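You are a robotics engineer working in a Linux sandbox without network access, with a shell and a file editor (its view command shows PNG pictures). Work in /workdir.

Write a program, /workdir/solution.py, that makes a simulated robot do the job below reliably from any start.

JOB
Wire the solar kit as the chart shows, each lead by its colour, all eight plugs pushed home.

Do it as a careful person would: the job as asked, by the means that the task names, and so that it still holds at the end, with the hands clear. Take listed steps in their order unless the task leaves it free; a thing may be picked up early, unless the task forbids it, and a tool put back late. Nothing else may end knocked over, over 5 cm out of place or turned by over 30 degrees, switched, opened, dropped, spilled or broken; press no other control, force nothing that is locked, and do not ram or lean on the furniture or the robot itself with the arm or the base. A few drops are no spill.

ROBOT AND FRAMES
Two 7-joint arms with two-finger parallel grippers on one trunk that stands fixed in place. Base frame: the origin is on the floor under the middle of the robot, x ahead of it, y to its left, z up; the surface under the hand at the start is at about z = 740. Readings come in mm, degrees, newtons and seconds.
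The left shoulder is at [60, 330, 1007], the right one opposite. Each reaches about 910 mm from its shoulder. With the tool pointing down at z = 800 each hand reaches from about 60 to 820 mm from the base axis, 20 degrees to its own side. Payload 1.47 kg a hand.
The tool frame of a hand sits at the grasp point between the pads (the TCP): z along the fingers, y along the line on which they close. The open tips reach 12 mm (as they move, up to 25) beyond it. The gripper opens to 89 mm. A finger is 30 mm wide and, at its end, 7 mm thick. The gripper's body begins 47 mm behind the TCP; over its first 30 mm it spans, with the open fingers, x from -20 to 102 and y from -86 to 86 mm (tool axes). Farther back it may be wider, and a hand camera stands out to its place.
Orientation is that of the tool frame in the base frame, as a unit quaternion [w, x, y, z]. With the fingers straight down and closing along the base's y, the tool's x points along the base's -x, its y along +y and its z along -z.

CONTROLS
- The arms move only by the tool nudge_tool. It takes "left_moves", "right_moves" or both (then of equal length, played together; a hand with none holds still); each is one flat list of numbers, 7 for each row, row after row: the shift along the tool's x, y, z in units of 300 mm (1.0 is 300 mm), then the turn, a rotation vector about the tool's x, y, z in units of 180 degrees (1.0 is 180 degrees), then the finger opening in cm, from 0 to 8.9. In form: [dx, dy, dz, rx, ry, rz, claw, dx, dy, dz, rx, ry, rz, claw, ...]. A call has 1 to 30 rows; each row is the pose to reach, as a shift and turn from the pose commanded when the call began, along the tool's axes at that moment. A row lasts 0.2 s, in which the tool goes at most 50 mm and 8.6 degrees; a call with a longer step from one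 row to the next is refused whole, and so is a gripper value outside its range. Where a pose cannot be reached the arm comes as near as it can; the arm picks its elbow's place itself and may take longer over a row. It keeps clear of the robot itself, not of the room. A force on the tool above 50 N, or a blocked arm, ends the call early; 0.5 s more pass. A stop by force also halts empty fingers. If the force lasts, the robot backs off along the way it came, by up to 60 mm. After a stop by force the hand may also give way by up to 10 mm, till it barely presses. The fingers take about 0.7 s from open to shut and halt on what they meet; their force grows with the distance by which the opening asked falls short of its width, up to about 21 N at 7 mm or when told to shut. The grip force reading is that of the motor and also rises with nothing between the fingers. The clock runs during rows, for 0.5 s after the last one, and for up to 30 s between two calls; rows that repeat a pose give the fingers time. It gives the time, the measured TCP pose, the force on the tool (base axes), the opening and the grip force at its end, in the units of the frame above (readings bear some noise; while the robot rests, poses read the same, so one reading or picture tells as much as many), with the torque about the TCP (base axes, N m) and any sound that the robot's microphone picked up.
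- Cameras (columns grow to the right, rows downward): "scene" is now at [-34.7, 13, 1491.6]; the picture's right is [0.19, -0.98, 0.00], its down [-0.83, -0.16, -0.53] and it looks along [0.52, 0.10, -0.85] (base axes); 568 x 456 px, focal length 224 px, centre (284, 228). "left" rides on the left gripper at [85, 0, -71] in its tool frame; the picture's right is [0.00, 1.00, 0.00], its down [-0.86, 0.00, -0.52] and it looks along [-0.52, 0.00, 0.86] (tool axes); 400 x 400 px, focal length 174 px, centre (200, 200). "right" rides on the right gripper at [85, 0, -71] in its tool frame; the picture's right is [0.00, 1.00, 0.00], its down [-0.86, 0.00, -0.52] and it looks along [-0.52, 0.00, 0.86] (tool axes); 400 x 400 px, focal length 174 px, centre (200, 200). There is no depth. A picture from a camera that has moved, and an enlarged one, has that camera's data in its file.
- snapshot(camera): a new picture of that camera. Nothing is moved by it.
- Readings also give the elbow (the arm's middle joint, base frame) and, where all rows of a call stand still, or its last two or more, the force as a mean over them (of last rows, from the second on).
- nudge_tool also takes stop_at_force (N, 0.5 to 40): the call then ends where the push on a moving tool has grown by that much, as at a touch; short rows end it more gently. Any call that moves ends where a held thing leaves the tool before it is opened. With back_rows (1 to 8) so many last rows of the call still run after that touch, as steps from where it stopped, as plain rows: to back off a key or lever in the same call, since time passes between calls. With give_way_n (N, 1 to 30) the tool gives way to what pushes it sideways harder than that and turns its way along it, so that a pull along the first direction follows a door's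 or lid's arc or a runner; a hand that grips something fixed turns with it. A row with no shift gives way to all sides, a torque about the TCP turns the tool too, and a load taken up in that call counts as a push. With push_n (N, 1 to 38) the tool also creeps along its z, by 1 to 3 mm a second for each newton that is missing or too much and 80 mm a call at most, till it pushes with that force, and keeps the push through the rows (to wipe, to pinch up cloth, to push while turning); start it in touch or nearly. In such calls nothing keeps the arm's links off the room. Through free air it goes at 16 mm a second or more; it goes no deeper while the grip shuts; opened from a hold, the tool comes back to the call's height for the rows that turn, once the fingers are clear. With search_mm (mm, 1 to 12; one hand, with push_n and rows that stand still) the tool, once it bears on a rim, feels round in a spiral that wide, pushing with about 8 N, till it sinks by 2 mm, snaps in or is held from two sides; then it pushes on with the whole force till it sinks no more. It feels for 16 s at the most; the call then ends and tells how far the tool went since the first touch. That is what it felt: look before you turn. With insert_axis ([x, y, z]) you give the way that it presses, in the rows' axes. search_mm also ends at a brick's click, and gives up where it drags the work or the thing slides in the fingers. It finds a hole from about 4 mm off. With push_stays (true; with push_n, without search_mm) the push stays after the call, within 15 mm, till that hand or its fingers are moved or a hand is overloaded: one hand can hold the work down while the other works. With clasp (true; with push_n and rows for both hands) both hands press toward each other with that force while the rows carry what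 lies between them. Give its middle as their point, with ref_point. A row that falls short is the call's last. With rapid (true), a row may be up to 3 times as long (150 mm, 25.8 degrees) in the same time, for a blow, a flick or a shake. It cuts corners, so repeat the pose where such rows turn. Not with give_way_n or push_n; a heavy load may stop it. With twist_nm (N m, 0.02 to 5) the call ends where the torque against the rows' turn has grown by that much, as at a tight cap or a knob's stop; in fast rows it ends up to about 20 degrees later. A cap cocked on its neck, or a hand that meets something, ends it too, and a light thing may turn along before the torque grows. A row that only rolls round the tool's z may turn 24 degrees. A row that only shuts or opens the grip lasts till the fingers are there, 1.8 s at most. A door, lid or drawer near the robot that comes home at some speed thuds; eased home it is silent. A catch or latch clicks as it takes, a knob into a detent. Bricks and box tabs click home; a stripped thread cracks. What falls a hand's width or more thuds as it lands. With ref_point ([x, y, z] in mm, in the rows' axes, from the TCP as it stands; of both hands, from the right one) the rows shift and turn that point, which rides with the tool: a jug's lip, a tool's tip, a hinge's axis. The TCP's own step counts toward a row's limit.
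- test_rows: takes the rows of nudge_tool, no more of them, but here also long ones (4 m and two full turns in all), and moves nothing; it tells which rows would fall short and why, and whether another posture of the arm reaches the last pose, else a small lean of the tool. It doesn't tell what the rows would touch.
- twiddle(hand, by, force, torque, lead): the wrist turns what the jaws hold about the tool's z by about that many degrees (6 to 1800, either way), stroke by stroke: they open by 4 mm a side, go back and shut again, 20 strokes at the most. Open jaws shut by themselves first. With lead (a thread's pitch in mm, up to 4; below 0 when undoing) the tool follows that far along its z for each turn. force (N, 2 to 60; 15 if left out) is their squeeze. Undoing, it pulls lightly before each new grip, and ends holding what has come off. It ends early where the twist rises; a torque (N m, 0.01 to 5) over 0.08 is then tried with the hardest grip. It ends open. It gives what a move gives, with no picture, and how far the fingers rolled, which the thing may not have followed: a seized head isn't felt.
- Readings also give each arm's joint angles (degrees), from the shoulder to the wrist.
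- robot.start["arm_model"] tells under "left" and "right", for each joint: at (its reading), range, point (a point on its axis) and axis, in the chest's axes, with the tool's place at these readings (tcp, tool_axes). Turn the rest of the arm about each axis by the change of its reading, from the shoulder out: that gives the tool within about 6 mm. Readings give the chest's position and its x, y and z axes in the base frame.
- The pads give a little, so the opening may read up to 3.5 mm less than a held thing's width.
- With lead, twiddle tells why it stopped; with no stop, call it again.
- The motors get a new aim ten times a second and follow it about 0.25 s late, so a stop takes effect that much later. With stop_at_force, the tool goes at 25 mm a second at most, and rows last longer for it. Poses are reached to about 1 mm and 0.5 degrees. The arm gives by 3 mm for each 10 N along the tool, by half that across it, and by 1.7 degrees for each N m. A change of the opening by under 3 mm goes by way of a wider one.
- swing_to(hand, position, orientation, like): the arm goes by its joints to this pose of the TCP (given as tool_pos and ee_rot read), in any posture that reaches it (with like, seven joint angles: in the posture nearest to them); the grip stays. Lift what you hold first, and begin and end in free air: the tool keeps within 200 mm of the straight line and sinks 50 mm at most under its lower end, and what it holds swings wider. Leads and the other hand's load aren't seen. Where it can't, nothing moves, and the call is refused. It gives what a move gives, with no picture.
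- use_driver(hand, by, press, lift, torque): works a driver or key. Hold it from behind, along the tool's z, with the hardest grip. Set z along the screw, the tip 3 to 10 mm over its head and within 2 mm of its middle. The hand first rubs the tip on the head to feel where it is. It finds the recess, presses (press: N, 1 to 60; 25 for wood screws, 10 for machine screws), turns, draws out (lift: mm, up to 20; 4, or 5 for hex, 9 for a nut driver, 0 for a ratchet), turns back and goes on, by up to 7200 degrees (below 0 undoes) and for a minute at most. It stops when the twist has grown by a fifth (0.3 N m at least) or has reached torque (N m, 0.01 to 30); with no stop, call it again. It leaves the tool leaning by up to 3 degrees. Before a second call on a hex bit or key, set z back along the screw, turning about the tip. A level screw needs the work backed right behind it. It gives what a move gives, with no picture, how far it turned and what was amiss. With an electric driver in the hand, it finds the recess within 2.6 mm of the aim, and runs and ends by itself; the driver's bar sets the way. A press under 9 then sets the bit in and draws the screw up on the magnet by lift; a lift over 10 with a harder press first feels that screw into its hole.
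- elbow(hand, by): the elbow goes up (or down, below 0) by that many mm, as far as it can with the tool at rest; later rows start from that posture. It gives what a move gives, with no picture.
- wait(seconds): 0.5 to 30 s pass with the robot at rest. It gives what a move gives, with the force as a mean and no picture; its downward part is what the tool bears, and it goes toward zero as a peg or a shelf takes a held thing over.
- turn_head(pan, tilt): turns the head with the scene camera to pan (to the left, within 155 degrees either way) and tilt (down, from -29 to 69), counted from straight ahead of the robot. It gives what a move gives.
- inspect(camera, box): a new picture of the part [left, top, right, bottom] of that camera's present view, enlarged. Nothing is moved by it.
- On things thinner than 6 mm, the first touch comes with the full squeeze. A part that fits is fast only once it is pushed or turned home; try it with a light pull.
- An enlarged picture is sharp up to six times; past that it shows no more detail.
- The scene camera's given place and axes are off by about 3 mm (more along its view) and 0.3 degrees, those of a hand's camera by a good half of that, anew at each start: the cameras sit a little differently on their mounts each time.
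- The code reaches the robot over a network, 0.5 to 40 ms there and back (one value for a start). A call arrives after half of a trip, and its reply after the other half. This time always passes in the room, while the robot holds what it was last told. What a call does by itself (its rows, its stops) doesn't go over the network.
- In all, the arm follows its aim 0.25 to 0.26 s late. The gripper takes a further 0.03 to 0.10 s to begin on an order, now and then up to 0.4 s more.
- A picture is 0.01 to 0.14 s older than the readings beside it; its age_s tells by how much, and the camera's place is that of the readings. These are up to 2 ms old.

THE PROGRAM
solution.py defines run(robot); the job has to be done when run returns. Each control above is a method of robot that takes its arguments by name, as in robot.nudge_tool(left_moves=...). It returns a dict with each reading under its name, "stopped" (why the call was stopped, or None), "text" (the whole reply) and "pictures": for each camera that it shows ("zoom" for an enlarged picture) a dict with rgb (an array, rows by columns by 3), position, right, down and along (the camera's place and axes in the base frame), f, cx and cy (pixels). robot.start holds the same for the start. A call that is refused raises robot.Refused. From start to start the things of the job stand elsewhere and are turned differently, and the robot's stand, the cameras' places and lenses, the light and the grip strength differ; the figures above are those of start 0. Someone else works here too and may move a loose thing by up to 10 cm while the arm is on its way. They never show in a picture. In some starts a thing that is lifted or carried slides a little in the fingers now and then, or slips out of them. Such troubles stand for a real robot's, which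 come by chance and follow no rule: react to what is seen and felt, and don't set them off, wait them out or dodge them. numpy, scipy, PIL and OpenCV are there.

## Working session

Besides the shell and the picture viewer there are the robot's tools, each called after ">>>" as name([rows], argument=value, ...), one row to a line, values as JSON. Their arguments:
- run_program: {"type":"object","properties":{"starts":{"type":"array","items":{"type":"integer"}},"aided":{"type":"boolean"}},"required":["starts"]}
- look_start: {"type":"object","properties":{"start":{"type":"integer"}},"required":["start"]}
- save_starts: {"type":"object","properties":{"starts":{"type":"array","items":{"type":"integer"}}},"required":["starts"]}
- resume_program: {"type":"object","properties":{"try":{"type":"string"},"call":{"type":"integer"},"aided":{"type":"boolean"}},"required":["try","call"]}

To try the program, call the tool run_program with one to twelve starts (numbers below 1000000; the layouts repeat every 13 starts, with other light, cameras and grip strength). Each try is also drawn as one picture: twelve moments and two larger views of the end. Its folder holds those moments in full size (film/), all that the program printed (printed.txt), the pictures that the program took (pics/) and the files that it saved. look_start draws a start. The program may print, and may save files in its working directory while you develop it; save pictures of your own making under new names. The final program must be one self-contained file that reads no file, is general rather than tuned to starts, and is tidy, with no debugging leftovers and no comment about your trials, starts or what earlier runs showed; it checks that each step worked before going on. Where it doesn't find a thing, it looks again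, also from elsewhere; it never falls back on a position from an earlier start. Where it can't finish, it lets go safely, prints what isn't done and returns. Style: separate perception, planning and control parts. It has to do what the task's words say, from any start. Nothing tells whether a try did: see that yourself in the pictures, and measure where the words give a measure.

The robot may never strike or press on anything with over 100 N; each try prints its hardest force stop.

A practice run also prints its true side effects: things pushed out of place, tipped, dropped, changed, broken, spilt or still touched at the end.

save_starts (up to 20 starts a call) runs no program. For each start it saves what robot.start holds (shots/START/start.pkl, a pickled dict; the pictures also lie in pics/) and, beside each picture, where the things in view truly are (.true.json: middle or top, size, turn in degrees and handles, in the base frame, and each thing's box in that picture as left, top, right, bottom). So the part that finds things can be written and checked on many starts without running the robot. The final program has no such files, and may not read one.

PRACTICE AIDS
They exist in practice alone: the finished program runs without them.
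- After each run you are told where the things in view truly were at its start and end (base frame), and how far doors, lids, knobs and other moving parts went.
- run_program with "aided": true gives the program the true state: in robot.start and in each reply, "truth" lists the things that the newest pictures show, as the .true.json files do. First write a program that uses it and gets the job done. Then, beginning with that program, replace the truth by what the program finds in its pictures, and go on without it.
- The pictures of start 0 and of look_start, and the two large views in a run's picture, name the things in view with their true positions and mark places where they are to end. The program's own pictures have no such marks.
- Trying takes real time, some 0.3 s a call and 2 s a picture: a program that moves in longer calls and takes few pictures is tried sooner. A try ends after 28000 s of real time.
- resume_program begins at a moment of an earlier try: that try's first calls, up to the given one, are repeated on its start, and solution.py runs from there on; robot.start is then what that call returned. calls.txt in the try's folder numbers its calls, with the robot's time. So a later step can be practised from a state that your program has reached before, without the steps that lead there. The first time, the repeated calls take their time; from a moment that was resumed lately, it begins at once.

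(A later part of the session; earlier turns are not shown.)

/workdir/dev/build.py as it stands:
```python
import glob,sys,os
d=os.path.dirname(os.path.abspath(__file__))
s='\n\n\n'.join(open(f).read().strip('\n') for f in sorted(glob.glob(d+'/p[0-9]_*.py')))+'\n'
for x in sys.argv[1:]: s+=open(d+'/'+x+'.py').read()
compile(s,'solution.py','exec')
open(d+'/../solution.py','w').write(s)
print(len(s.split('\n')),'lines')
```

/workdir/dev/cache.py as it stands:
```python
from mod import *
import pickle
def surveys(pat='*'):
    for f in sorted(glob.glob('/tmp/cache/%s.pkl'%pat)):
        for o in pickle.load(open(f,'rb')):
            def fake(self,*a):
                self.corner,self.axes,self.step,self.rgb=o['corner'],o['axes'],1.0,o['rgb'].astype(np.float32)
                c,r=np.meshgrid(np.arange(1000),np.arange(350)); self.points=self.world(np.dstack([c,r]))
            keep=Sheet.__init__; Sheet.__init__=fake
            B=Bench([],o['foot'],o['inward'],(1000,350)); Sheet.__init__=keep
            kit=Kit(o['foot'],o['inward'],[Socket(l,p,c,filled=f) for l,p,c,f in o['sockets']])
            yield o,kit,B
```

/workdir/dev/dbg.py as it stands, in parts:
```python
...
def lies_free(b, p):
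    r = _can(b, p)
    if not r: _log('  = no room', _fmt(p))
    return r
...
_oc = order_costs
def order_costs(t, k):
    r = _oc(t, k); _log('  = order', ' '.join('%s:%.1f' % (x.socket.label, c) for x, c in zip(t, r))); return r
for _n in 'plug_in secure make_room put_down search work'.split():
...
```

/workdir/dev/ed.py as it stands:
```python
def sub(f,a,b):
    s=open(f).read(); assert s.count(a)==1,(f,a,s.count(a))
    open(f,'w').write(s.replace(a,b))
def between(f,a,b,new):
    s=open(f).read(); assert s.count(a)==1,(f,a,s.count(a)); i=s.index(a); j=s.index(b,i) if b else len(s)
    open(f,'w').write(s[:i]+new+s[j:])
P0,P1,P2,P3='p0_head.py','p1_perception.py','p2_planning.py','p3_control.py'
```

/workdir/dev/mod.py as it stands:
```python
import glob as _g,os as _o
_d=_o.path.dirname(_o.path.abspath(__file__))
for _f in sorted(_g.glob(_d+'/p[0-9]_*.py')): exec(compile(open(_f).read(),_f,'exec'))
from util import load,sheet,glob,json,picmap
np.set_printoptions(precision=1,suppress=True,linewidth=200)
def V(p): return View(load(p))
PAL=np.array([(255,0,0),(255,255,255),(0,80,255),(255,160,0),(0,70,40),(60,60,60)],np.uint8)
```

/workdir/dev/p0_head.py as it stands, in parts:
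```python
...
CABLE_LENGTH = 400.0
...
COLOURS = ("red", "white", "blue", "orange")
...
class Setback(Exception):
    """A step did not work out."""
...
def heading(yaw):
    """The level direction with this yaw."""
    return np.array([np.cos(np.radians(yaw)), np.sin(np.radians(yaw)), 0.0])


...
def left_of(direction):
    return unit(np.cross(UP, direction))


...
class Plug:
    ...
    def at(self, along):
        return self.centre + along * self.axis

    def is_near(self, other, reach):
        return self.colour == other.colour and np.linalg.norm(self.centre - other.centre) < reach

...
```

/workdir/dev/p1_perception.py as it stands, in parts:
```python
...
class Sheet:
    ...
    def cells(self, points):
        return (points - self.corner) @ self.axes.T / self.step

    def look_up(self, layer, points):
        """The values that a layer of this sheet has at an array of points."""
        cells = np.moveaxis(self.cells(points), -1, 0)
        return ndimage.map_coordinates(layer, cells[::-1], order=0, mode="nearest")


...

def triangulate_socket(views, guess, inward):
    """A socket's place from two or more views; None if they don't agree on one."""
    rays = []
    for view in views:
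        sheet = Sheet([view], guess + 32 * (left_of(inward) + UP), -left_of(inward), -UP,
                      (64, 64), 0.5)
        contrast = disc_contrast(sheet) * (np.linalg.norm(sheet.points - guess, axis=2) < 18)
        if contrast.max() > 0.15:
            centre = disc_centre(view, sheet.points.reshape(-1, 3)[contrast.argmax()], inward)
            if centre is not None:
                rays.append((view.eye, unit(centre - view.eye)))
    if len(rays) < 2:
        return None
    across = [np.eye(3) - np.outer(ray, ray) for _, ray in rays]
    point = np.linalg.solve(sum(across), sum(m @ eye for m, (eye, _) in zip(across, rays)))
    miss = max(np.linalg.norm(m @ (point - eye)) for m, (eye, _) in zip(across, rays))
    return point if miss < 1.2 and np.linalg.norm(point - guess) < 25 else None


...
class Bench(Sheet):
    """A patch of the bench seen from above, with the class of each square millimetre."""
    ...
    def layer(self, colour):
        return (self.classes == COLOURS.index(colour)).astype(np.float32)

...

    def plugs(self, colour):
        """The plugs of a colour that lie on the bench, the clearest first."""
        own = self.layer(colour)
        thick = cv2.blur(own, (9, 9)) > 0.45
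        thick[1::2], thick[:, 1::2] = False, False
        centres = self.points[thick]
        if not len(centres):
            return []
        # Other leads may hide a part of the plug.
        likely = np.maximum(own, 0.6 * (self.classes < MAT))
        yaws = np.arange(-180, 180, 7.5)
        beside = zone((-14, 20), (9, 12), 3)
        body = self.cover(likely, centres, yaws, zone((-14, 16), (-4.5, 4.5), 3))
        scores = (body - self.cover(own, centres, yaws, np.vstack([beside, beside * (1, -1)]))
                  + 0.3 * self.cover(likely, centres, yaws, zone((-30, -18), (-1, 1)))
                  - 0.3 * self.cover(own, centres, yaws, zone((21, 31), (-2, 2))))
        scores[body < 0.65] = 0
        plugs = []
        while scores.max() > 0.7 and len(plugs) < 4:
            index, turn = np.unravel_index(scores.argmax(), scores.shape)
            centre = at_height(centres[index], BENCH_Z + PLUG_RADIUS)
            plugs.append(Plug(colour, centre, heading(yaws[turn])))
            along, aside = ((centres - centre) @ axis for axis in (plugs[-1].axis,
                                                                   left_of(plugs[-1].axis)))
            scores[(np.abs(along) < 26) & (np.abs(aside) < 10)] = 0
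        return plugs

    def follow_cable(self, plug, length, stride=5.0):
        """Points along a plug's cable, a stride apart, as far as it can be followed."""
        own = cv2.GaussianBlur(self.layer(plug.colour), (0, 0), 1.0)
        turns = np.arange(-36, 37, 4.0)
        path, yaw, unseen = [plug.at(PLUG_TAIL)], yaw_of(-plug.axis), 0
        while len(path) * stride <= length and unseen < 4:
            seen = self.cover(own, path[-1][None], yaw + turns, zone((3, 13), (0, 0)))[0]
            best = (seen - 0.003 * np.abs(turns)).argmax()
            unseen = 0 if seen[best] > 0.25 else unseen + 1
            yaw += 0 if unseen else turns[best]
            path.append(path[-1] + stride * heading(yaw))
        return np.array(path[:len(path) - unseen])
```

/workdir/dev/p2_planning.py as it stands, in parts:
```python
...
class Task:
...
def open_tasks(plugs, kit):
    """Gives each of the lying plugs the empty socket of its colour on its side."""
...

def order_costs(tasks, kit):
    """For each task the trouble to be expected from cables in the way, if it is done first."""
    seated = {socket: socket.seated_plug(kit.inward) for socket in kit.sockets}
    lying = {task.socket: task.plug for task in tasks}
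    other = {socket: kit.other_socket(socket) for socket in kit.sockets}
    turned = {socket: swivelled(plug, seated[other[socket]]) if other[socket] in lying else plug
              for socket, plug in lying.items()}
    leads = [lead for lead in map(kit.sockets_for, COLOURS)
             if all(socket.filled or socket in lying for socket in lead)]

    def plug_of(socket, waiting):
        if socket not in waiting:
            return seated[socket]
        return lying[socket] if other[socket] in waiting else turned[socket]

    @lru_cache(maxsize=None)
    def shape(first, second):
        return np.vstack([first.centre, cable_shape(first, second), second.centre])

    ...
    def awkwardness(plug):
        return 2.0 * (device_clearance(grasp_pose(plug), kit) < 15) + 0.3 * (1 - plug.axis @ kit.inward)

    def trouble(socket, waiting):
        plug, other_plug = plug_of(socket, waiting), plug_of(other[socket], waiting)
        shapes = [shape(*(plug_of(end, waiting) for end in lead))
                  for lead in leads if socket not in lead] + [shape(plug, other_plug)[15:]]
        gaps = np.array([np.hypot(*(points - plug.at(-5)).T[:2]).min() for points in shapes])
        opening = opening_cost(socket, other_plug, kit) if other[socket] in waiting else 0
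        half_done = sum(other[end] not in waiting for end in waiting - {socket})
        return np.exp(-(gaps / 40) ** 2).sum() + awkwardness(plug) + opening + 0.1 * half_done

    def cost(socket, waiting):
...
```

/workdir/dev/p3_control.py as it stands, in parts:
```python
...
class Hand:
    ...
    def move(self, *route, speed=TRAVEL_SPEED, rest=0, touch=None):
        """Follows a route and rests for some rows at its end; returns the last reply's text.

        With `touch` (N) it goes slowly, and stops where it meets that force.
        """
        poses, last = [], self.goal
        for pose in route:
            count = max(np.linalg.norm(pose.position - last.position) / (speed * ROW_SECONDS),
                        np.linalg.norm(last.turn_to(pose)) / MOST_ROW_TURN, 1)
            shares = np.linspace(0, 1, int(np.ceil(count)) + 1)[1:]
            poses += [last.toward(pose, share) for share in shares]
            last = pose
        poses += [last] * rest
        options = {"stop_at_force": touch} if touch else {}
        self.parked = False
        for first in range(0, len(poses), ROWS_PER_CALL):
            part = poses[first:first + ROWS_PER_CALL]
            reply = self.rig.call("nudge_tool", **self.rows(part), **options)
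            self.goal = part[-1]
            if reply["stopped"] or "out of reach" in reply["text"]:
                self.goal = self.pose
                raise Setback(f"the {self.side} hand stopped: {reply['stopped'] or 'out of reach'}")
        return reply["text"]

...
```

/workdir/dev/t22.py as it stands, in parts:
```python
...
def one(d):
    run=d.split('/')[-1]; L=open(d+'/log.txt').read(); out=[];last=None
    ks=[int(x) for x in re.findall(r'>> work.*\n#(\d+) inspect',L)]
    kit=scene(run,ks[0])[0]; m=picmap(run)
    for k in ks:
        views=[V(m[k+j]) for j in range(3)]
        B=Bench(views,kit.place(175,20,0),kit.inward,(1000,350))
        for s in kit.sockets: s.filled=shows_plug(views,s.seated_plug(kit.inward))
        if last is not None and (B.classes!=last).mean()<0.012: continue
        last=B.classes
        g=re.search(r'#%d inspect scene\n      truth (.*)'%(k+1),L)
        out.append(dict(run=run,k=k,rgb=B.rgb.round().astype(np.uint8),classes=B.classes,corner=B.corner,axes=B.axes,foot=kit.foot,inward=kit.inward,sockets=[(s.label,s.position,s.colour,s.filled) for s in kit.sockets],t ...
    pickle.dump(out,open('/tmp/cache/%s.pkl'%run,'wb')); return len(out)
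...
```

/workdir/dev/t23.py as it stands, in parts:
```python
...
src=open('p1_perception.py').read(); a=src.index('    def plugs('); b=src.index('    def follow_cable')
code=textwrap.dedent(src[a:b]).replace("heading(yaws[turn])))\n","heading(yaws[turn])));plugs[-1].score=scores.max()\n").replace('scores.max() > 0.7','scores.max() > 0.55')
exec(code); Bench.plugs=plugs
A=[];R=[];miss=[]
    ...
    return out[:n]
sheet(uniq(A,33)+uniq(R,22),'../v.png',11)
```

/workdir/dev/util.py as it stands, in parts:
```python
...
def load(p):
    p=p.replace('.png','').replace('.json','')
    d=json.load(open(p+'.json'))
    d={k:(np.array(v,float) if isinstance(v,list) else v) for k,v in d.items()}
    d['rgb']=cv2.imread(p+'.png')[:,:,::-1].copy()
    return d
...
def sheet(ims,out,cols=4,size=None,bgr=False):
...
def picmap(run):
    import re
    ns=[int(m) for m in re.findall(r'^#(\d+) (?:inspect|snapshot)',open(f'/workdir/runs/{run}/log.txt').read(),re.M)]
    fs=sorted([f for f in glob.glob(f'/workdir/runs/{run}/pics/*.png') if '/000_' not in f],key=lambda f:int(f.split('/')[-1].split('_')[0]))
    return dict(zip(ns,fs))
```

View /workdir/v.png

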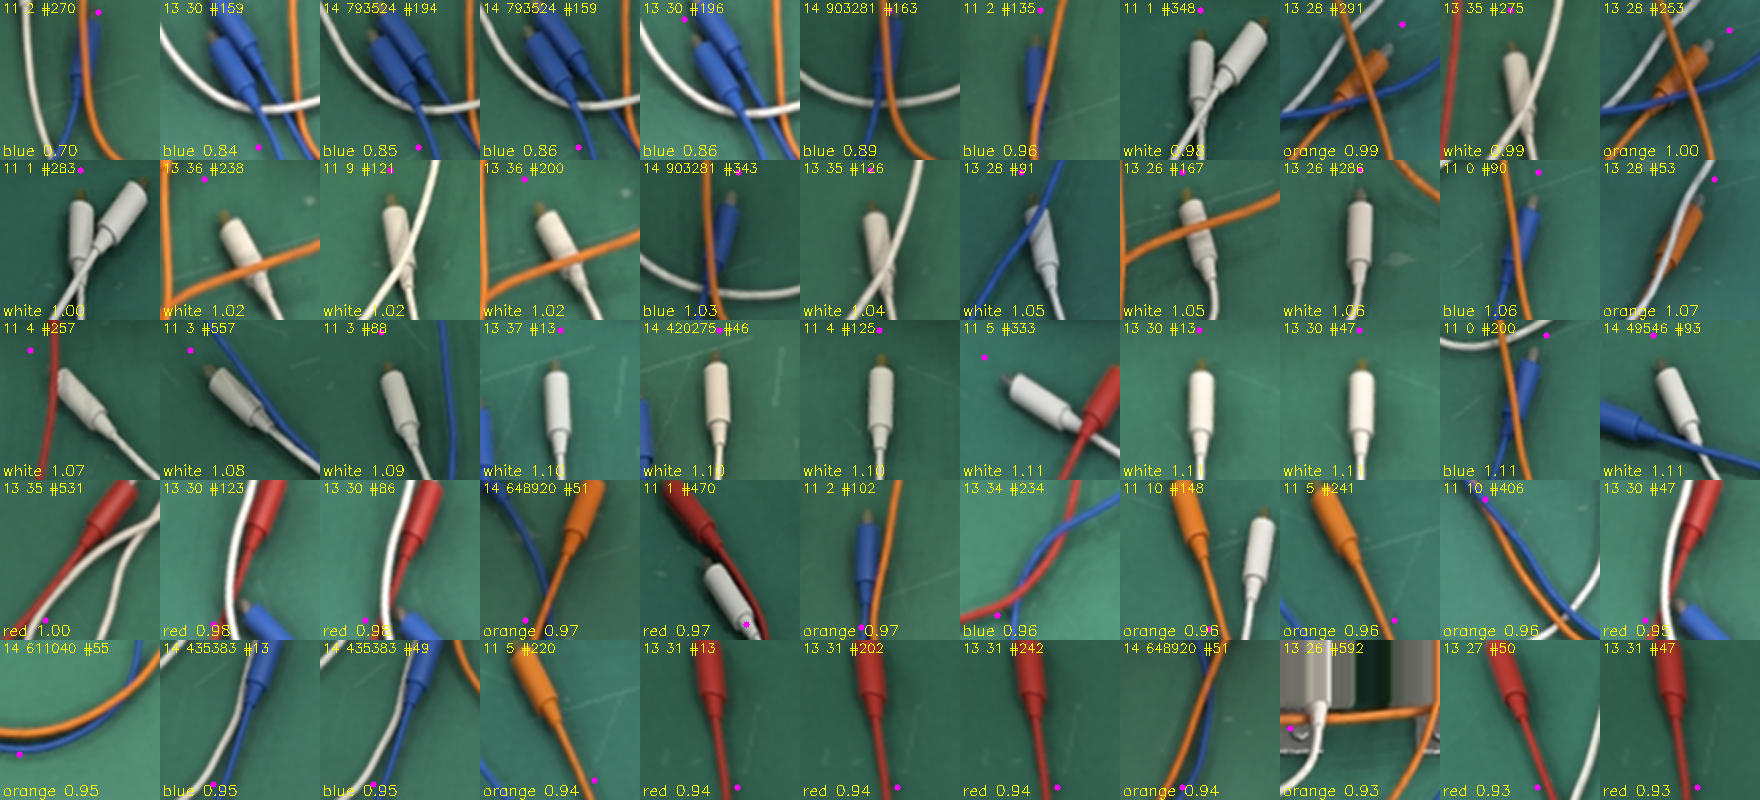

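```bash
cd /workdir/dev; cat > /tmp/e6.py <<'E'
import sys; sys.path.insert(0,'.')
from ed import *
between(P1,'''            along, aside = ((centres - centre)''','''        return plugs

    def follow''','''            along, aside = np.array([plugs[-1].axis, left_of(plugs[-1].axis)]) @ (centres - centre).T
            scores[(-45 < along) & (along < 26) & (np.abs(aside) < 10)] = 0
''')
E
python /tmp/e6.py; cat > t24.py <<'E'
from mod import *
import re,textwrap
src=open('p1_perception.py').read(); a=src.index('    def plugs('); b=src.index('    def follow_cable')
code=textwrap.dedent(src[a:b]).replace("heading(yaws[turn])))\n","heading(yaws[turn])));plugs[-1].score=scores.max()\n").replace('scores.max() > 0.7','scores.max() > 0.5')
exec(code); Bench.plugs=plugs
R=[]
for d in sorted(glob.glob('../runs/01[134]_*')):
    run=d.split('/')[-1]; m=picmap(run); L=open(d+'/log.txt').read().split('\n');seen=set()
    FX=640 if int(run.split('start')[1])%13 in (1,7) else 540
    for i,l in enumerate(L):
        g=re.match(r'>> (plug_in|make_room) .*Plug\((\w+) \[(.*?)\] yaw (\S+)',l)
        if not g: continue
        guess=Plug(g[2],np.array(g[3].split(),float),heading(float(g[4])))
        key=(g[1],g[2],tuple((guess.centre//15).tolist()))
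        if guess.centre[0]>FX-10 or key in seen: continue
        seen.add(key)
        for j in range(i+1,len(L)-1):
            if L[j].startswith('>> '): break
            h=re.match(r'#(\d+) inspect',L[j])
            if h and 'triangulate' not in L[j+1]:
                B=Bench([V(m[int(h[1])])],guess.centre,heading(0),(130,130))
                P=[p for p in B.plugs(guess.colour) if p.is_near(guess,25)]
                im=cv2.resize(B.rgb.astype(np.uint8),(195,195)); s=P[0].score if P else 0
                if P: cv2.arrowedLine(im,*[tuple(int(1.5*v) for v in B.cells(P[0].at(a))) for a in (18,35)],(255,0,255),1)
                cv2.putText(im,'%s #%s %s'%(run[1:3]+' '+run[9:],h[1],g[1][0]),(2,12),0,0.42,(255,255,0),1); cv2.putText(im,'%s %.2f'%(g[2],s),(2,190),0,0.5,(255,255,0),1)
                R.append((s,im,g[2],P and P[0].axis@guess.axis)); break
R.sort(key=lambda r:r[0]); print(len(R),np.percentile([r[0] for r in R],[1,5,25,50]).round(2).tolist(),'flips',sum(1 for r in R if r[0] and r[3]<0.8))
sheet([r[1] for r in R[:18]]+[r[1] for r in R[18:] if r[3]<0.8][:9],'../v.png',9)
E
time python t24.py
```

```text
Traceback (most recent call last):
  File "/workdir/dev/t24.py", line 21, in <module>
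    B=Bench([V(m[int(h[1])])],guess.centre,heading(0),(130,130))
  File "/workdir/dev/p1_perception.py", line 487, in __init__
    mat = mat_colour(self.rgb)
  File "/workdir/dev/p1_perception.py", line 430, in mat_colour
    raise Setback("the bench isn't in the picture")
mod.Setback: the bench isn't in the picture

real	0m0.745s
user	0m0.462s
sys	0m0.141s
```

```bash
cd /workdir/dev; python - <<'E'
s=open('t24.py').read()
s=s.replace("                B=Bench([V(m[int(h[1])])],guess.centre,heading(0),(130,130))\n","                try: B=Bench([V(m[int(h[1])])],guess.centre,heading(0),(130,130))\n                except Setback: print('nomat',run,h[1],L[j+1][:40]);break\n")
s=s.replace("'triangulate' not in L[j+1]","'triangulate' not in L[j+1] and 'scene' not in L[j]")
open('t24.py','w').write(s)
E
time python t24.py | tail -8
```

```text
nomat 011_start9 51       truth r [426.0, 397.0, 746.0] y10.
nomat 011_start9 87       truth r [426.0, 397.0, 746.0] y10.
nomat 011_start9 126       truth r [426.0, 397.0, 746.0] y10.
nomat 011_start9 166       truth r [426.0, 397.0, 746.0] y10.
nomat 011_start9 204       truth r [427.0, 395.0, 746.0] y28.
nomat 011_start9 243       truth r [524.0, 330.0, 782.0] y0.0
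nomat 011_start9 282       truth r [524.0, 330.0, 782.0] y0.0
312 [0.0, 1.06, 1.23, 1.27] flips 0
real	0m14.268s
user	0m12.902s
sys	0m0.396s
```

```bash
cd /workdir/dev; sed -i "s/L=open(d+'\/log.txt').read().split('\\\\n');seen/L=[l for l in open(d+'\/log.txt').read().split('\\\\n') if not l.startswith('      truth')];seen/" t24.py; python t24.py | tail -8
```

```text
387 [1.05, 1.16, 1.24, 1.28] flips 0
```

View /workdir/v.png

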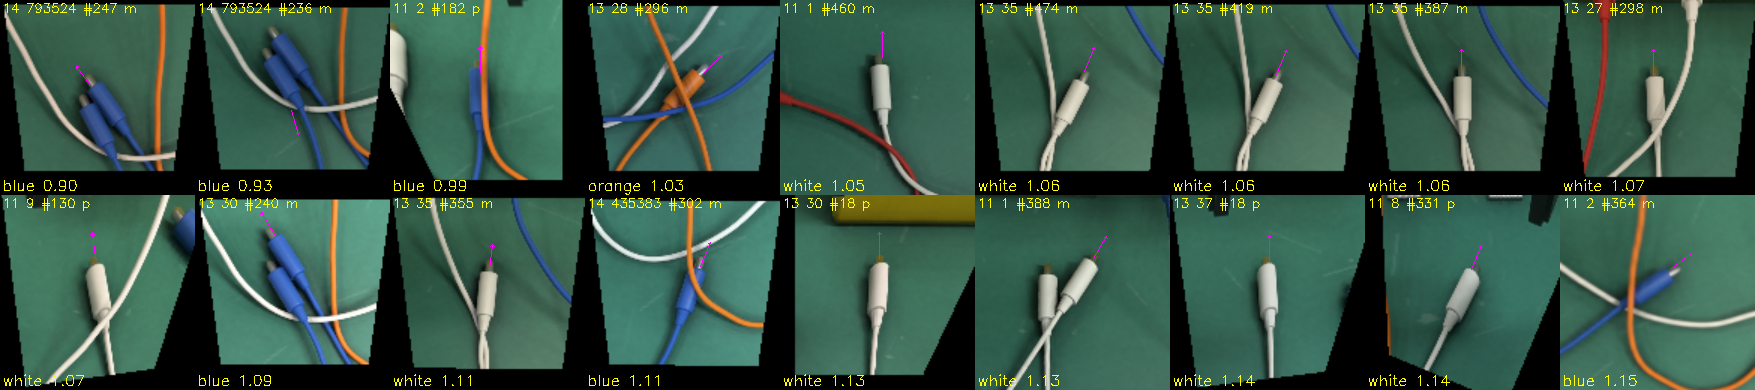

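```bash
cd /workdir/dev; cat >> p1_perception.py <<'E'

    def leads_over(self, plug):
        """The colours of the leads that run over a plug's half of its cable."""
        path = self.follow_cable(plug, CABLE_LENGTH / 2)
        points = np.linspace(path[:-1], path[1:], 5, endpoint=False)
        hidden = self.look_up(cv2.blur(self.layer(plug.colour), (3, 3)), points) < 0.2
        classes = self.look_up(self.classes, points)[hidden]
        return {colour for index, colour in enumerate(COLOURS) if (classes == index).sum() > 1}
E
cat > t25.py <<'E'
from cache import *
ims=[];last=None;done={}
for o,kit,B in surveys('01[34]*'):
    if o['run']==last: continue
    last=o['run']; lay=int(last.split('start')[1])%13
    T=open_tasks([p for c in COLOURS for p in B.plugs(c)],kit)
    txt=' '.join('%s<%s'%(t.plug.colour[0]+t.socket.label[0],''.join(sorted(c[0] for c in s))) for t in T for s in [B.leads_over(t.plug)] if s)
    print(lay,last,txt)
    if lay in done: continue
    im=B.rgb.astype(np.uint8).copy()
    for t in T:
        for p in B.follow_cable(t.plug,200)[::2]: cv2.circle(im,tuple(int(v) for v in B.cells(p)),0,(0,0,0),-1)
    im=im[:,190:790].copy(); cv2.putText(im,'%d %s'%(lay,txt),(4,20),0,0.6,(255,255,0),2); done[lay]=im
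sheet([done[k] for k in sorted(done)],'../v.png',3)
E
python t25.py | sort -n
```

```text
0 013_start26 
0 014_start435383 
1 013_start27 rS<w w1<r bC<o
1 014_start611040 rS<w w1<r bC<or
2 013_start28 w1<b
2 014_start903281 w1<b
3 013_start29 w1<b wB<b
3 014_start49546 w1<b wB<b
4 013_start30 rS<w wB<b
4 014_start793524 rS<w wB<b
5 013_start31 
5 014_start424494 
6 013_start32 w1<r
6 014_start88484 w1<r
7 013_start33 wB<b
8 013_start34 rS<b w1<b b2<r
8 014_start193032 rS<b w1<b b2<r
9 013_start35 
9 014_start633642 
10 013_start36 wB<b
10 014_start799393 wB<b
11 013_start37 b2<w
11 014_start420275 b2<w
12 014_start648920 w1<r bC<o o3<b
```

View /workdir/v.png

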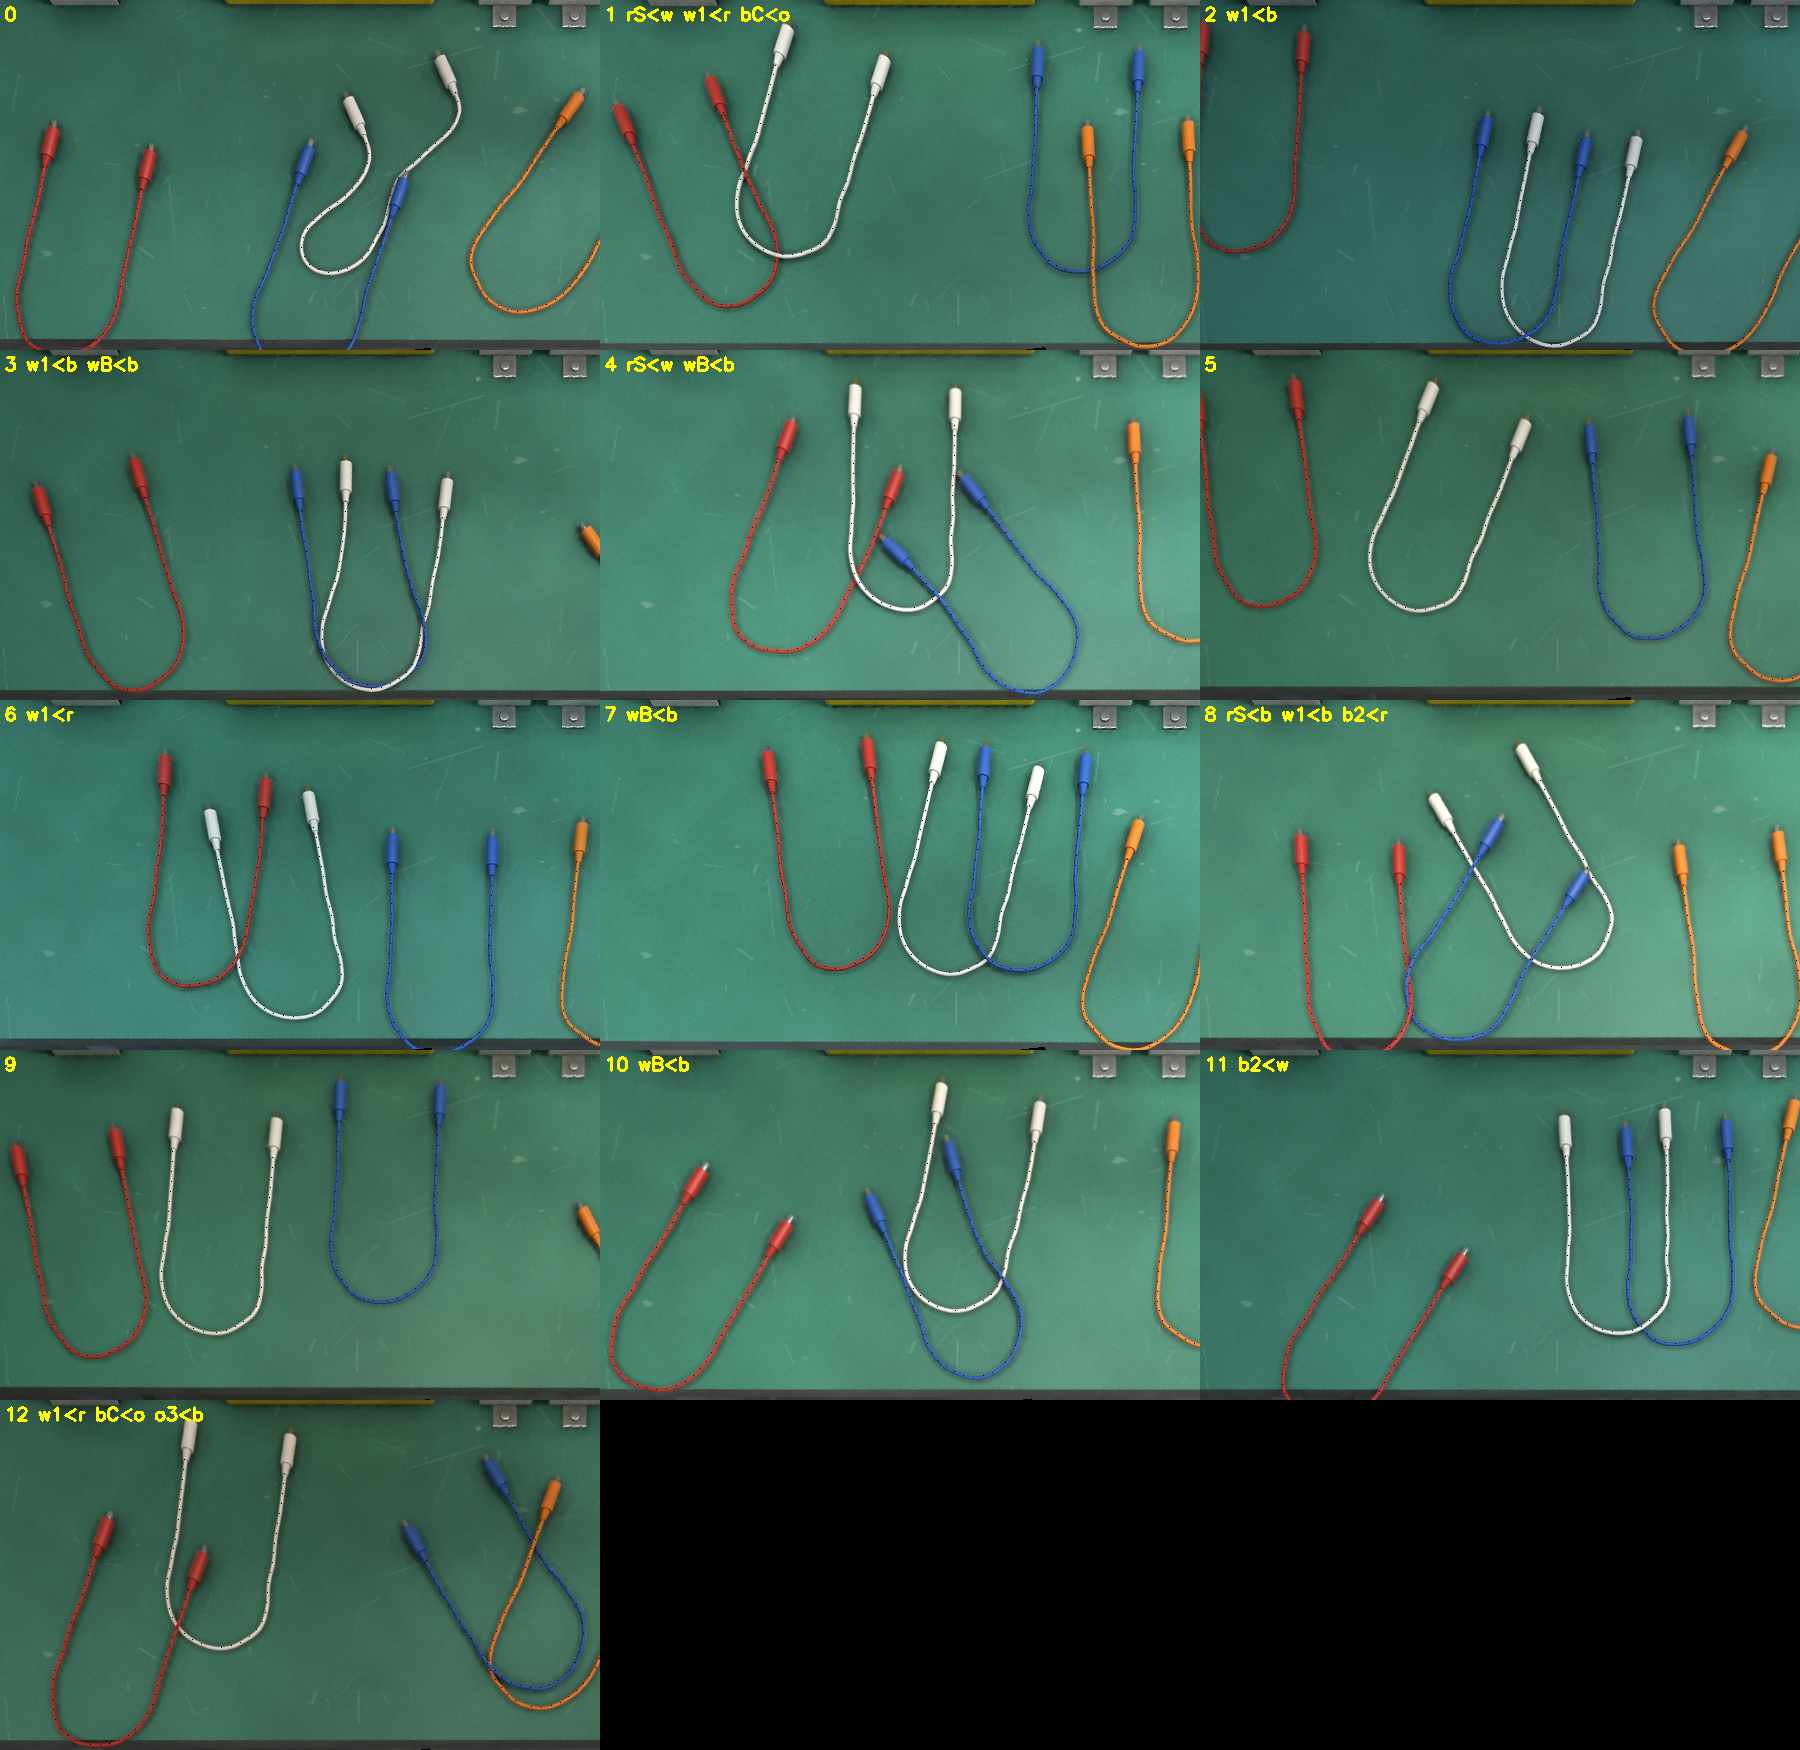

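```bash
cd /workdir/dev; cat > t26.py <<'E'
from cache import *
import sys
ims=[]
for run in sys.argv[1:]:
    o=pickle.load(open('/tmp/cache/%s.pkl'%run,'rb'))[-1]
    im=o['rgb'][:260,190:880].copy(); cv2.putText(im,run,(4,250),0,0.6,(255,255,0),2); ims.append(im)
sheet(ims,'../v.png',3)
E
python t26.py 011_start8 013_start34 014_start193032 011_start1 013_start27 014_start611040 014_start648920
```

```text
(no output)
```

View /workdir/v.png

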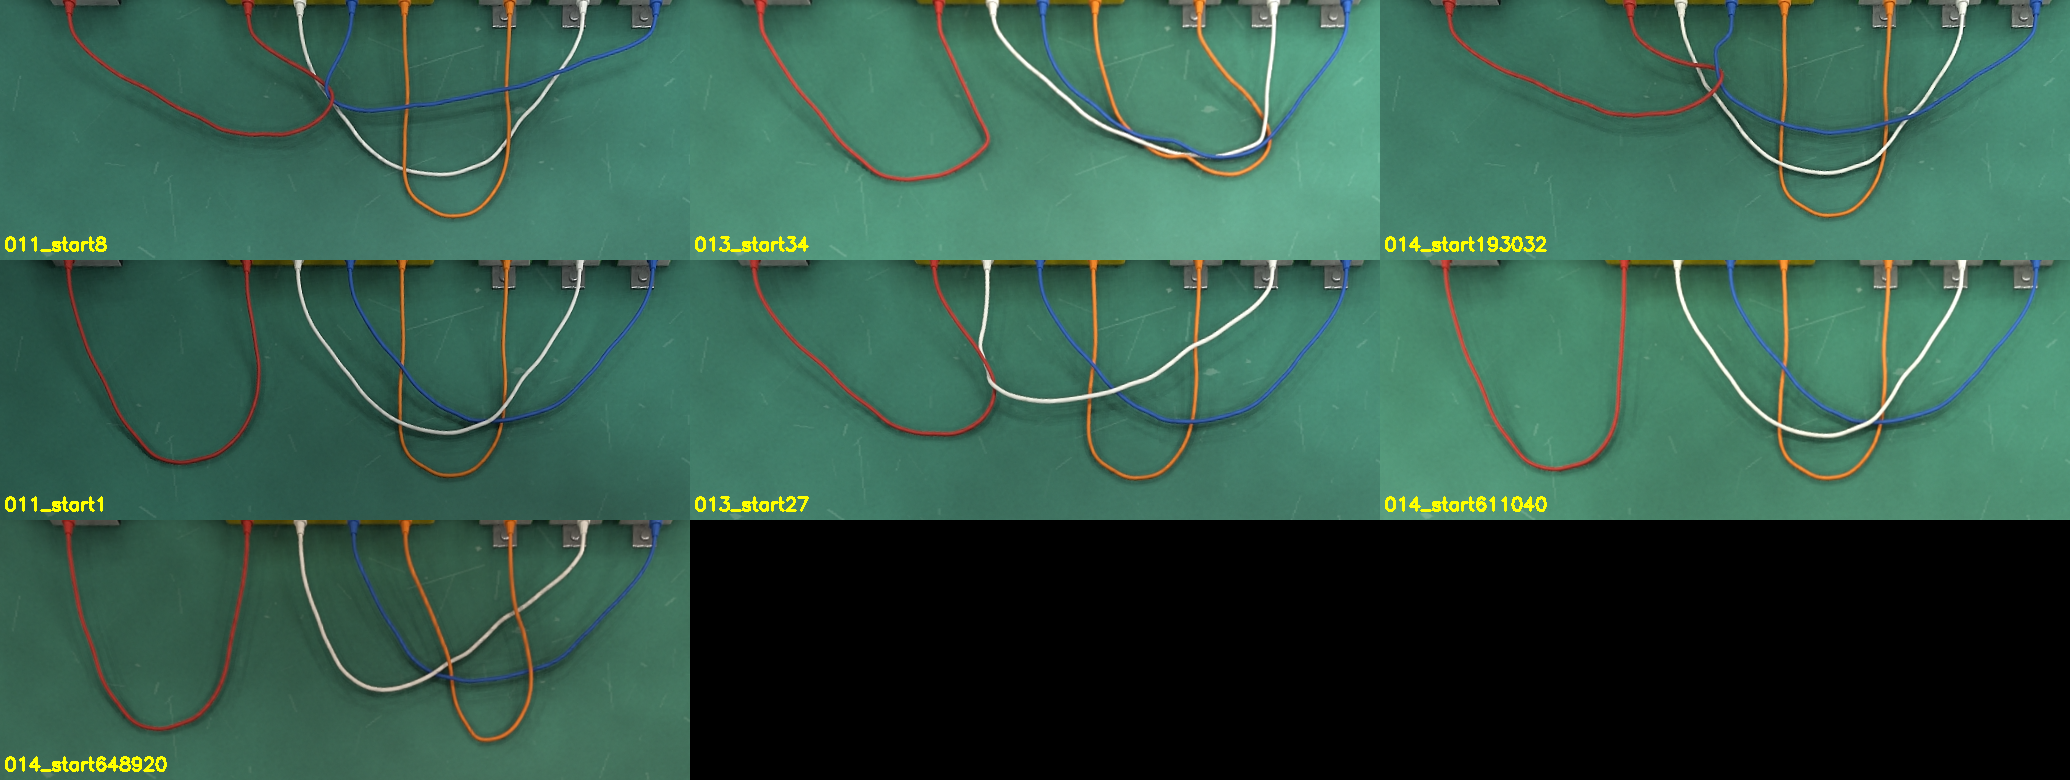

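```bash
cd /workdir/dev; cat > /tmp/e7.py <<'E'
import sys; sys.path.insert(0,'.')
from ed import *
sub(P2,"def order_costs(tasks, kit):","def order_costs(bench, tasks, kit):")
sub(P2,'''             if all(socket.filled or socket in lying for socket in lead)]
''','''             if all(socket.filled or socket in lying for socket in lead)]
    stacked = {(top, task.plug.colour) for task in tasks for top in bench.leads_over(task.plug)}
''')
sub(P2,'''        return np.exp(-(gaps / 40) ** 2).sum() + awkwardness(plug) + opening + 0.1 * half_done
''','''        on_top = sum((end.colour, socket.colour) in stacked for end in waiting)
        return (np.exp(-(gaps / 40) ** 2).sum() + awkwardness(plug) + opening
                + 0.1 * half_done + 0.3 * on_top)
''')
sub(P3,"order_costs(tasks, kit)","order_costs(self.bench, tasks, kit)")
sub('dbg.py',"def order_costs(t, k):\n    r = _oc(t, k);","def order_costs(b, t, k):\n    r = _oc(b, t, k);")
sub(P3,'''                raise Setback(f"the {self.side} hand stopped: {reply['stopped'] or 'out of reach'}")''','''                reason = str(reply["stopped"] or "out of reach").split(";")[0].split(": ")[-1]
                raise Setback(f"the {self.side} hand stopped: {reason}")''')
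E
python /tmp/e7.py; cat > t19.py <<'E'
from cache import *
import time
last=None;done=set()
for o,kit,B in surveys('01[34]*'):
    lay=int(o['run'].split('start')[1])%13
    if lay in done: continue
    done.add(lay)
    T=open_tasks([p for c in COLOURS for p in B.plugs(c)],kit); t0=time.time(); C=order_costs(B,T,kit)
    print(lay,'%.2fs'%(time.time()-t0),' '.join('%s:%.1f%s'%(t.socket.label[0],c,'' if lies_free(B,t.plug) else '*') for c,t in sorted(zip(C,T),key=lambda x:x[0])))
E
python t19.py | sort -n; grep -h "out of reach" -B3 ../runs/014_start611040/log.txt | cut -c1-330 | head -8
```

```text
0 0.13s 3:2.8 1:2.8 S:2.8 P:2.9 B:3.2 C:3.9 2:4.0 A:8.8
1 0.13s 3:5.9 S:6.8 B:6.8 2:6.8 C:6.9 P:8.3 A:9.3 1:9.8
2 0.12s 3:6.1 S:6.3 C:6.5 P:7.1 B:7.1 2:7.5 1:7.5 A:12.5
3 0.13s C:3.0 S:3.1 P:3.2 2:3.6 B:3.6 1:4.2 3:4.3 A:9.3
4 0.13s 3:4.4 1:4.7 C:5.2 P:5.4 S:6.5 B:7.3 2:7.8 A:10.7
5 0.13s 2:3.4 C:4.1 B:4.1 S:4.2 3:4.3 1:4.9 P:8.0 A:10.1
6 0.13s P:2.6 2:2.6 S:2.7 3:3.3 C:3.4 B:5.7 1:7.1 A:9.4
7 0.13s P:2.9 S:2.9 2:2.9 1:3.6 C:3.7 B:3.7 3:3.7 A:10.0
8 0.13s 3:5.0 P:5.6 B:6.3 S:6.3 C:6.5 1:7.6 A:7.7 2:7.8
9 0.12s 2:2.0 3:2.1 B:2.5 S:2.8 C:4.1 P:4.2 A:8.0 1:8.0
10 0.12s 3:3.7 1:3.8 P:4.0 S:4.0 C:4.6 B:4.7 2:8.2 A:9.7
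11 0.12s 1:2.6 S:2.6 B:2.6 P:2.7 C:3.2 3:3.3 2:3.7 A:9.3
12 0.12s 2:5.8 C:6.1 P:6.2 S:6.6 3:7.2 B:7.4 1:11.9 A:12.5
#176 nudge r t216.5 n6 [ 581.8 -166.2  863. ] F [ 0.   0.3 -0.1] w 21.5 0.1 J [ 142  -26 -121  121  -46   38 -129]  
#177 inspect right
  = triangulate_socket [[., .], [ 639.5 -115.3  778.6], [ 1.  0. -0.]] -> [ 638.3 -110.7  782.5]
#178 nudge r t218.7 n10 [546.5  88.2 840.8] F [ 0.   0.  -0.5] w 21.5 0.1 J [175 -77 -92  87 -93  90 -84]  ['right hand out of reach, approached as far as the arm can: row 7 (row 7: joint 1 at its end (1 is at the shoulder); short by 43.0 mm and 2.0 degrees)']
!! plug_in the right hand stopped: out of reach
```

```bash
cd /workdir/dev; python build.py dbg; python -c "
import random
random.seed(6)
print([13*random.randrange(10,70000)+k for k in range(13)])"
```

```text
1655 lines
[137410, 826593, 445915, 62871, 901, 248188, 801417, 635967, 544344, 37436, 464799, 833090, 337700]
```

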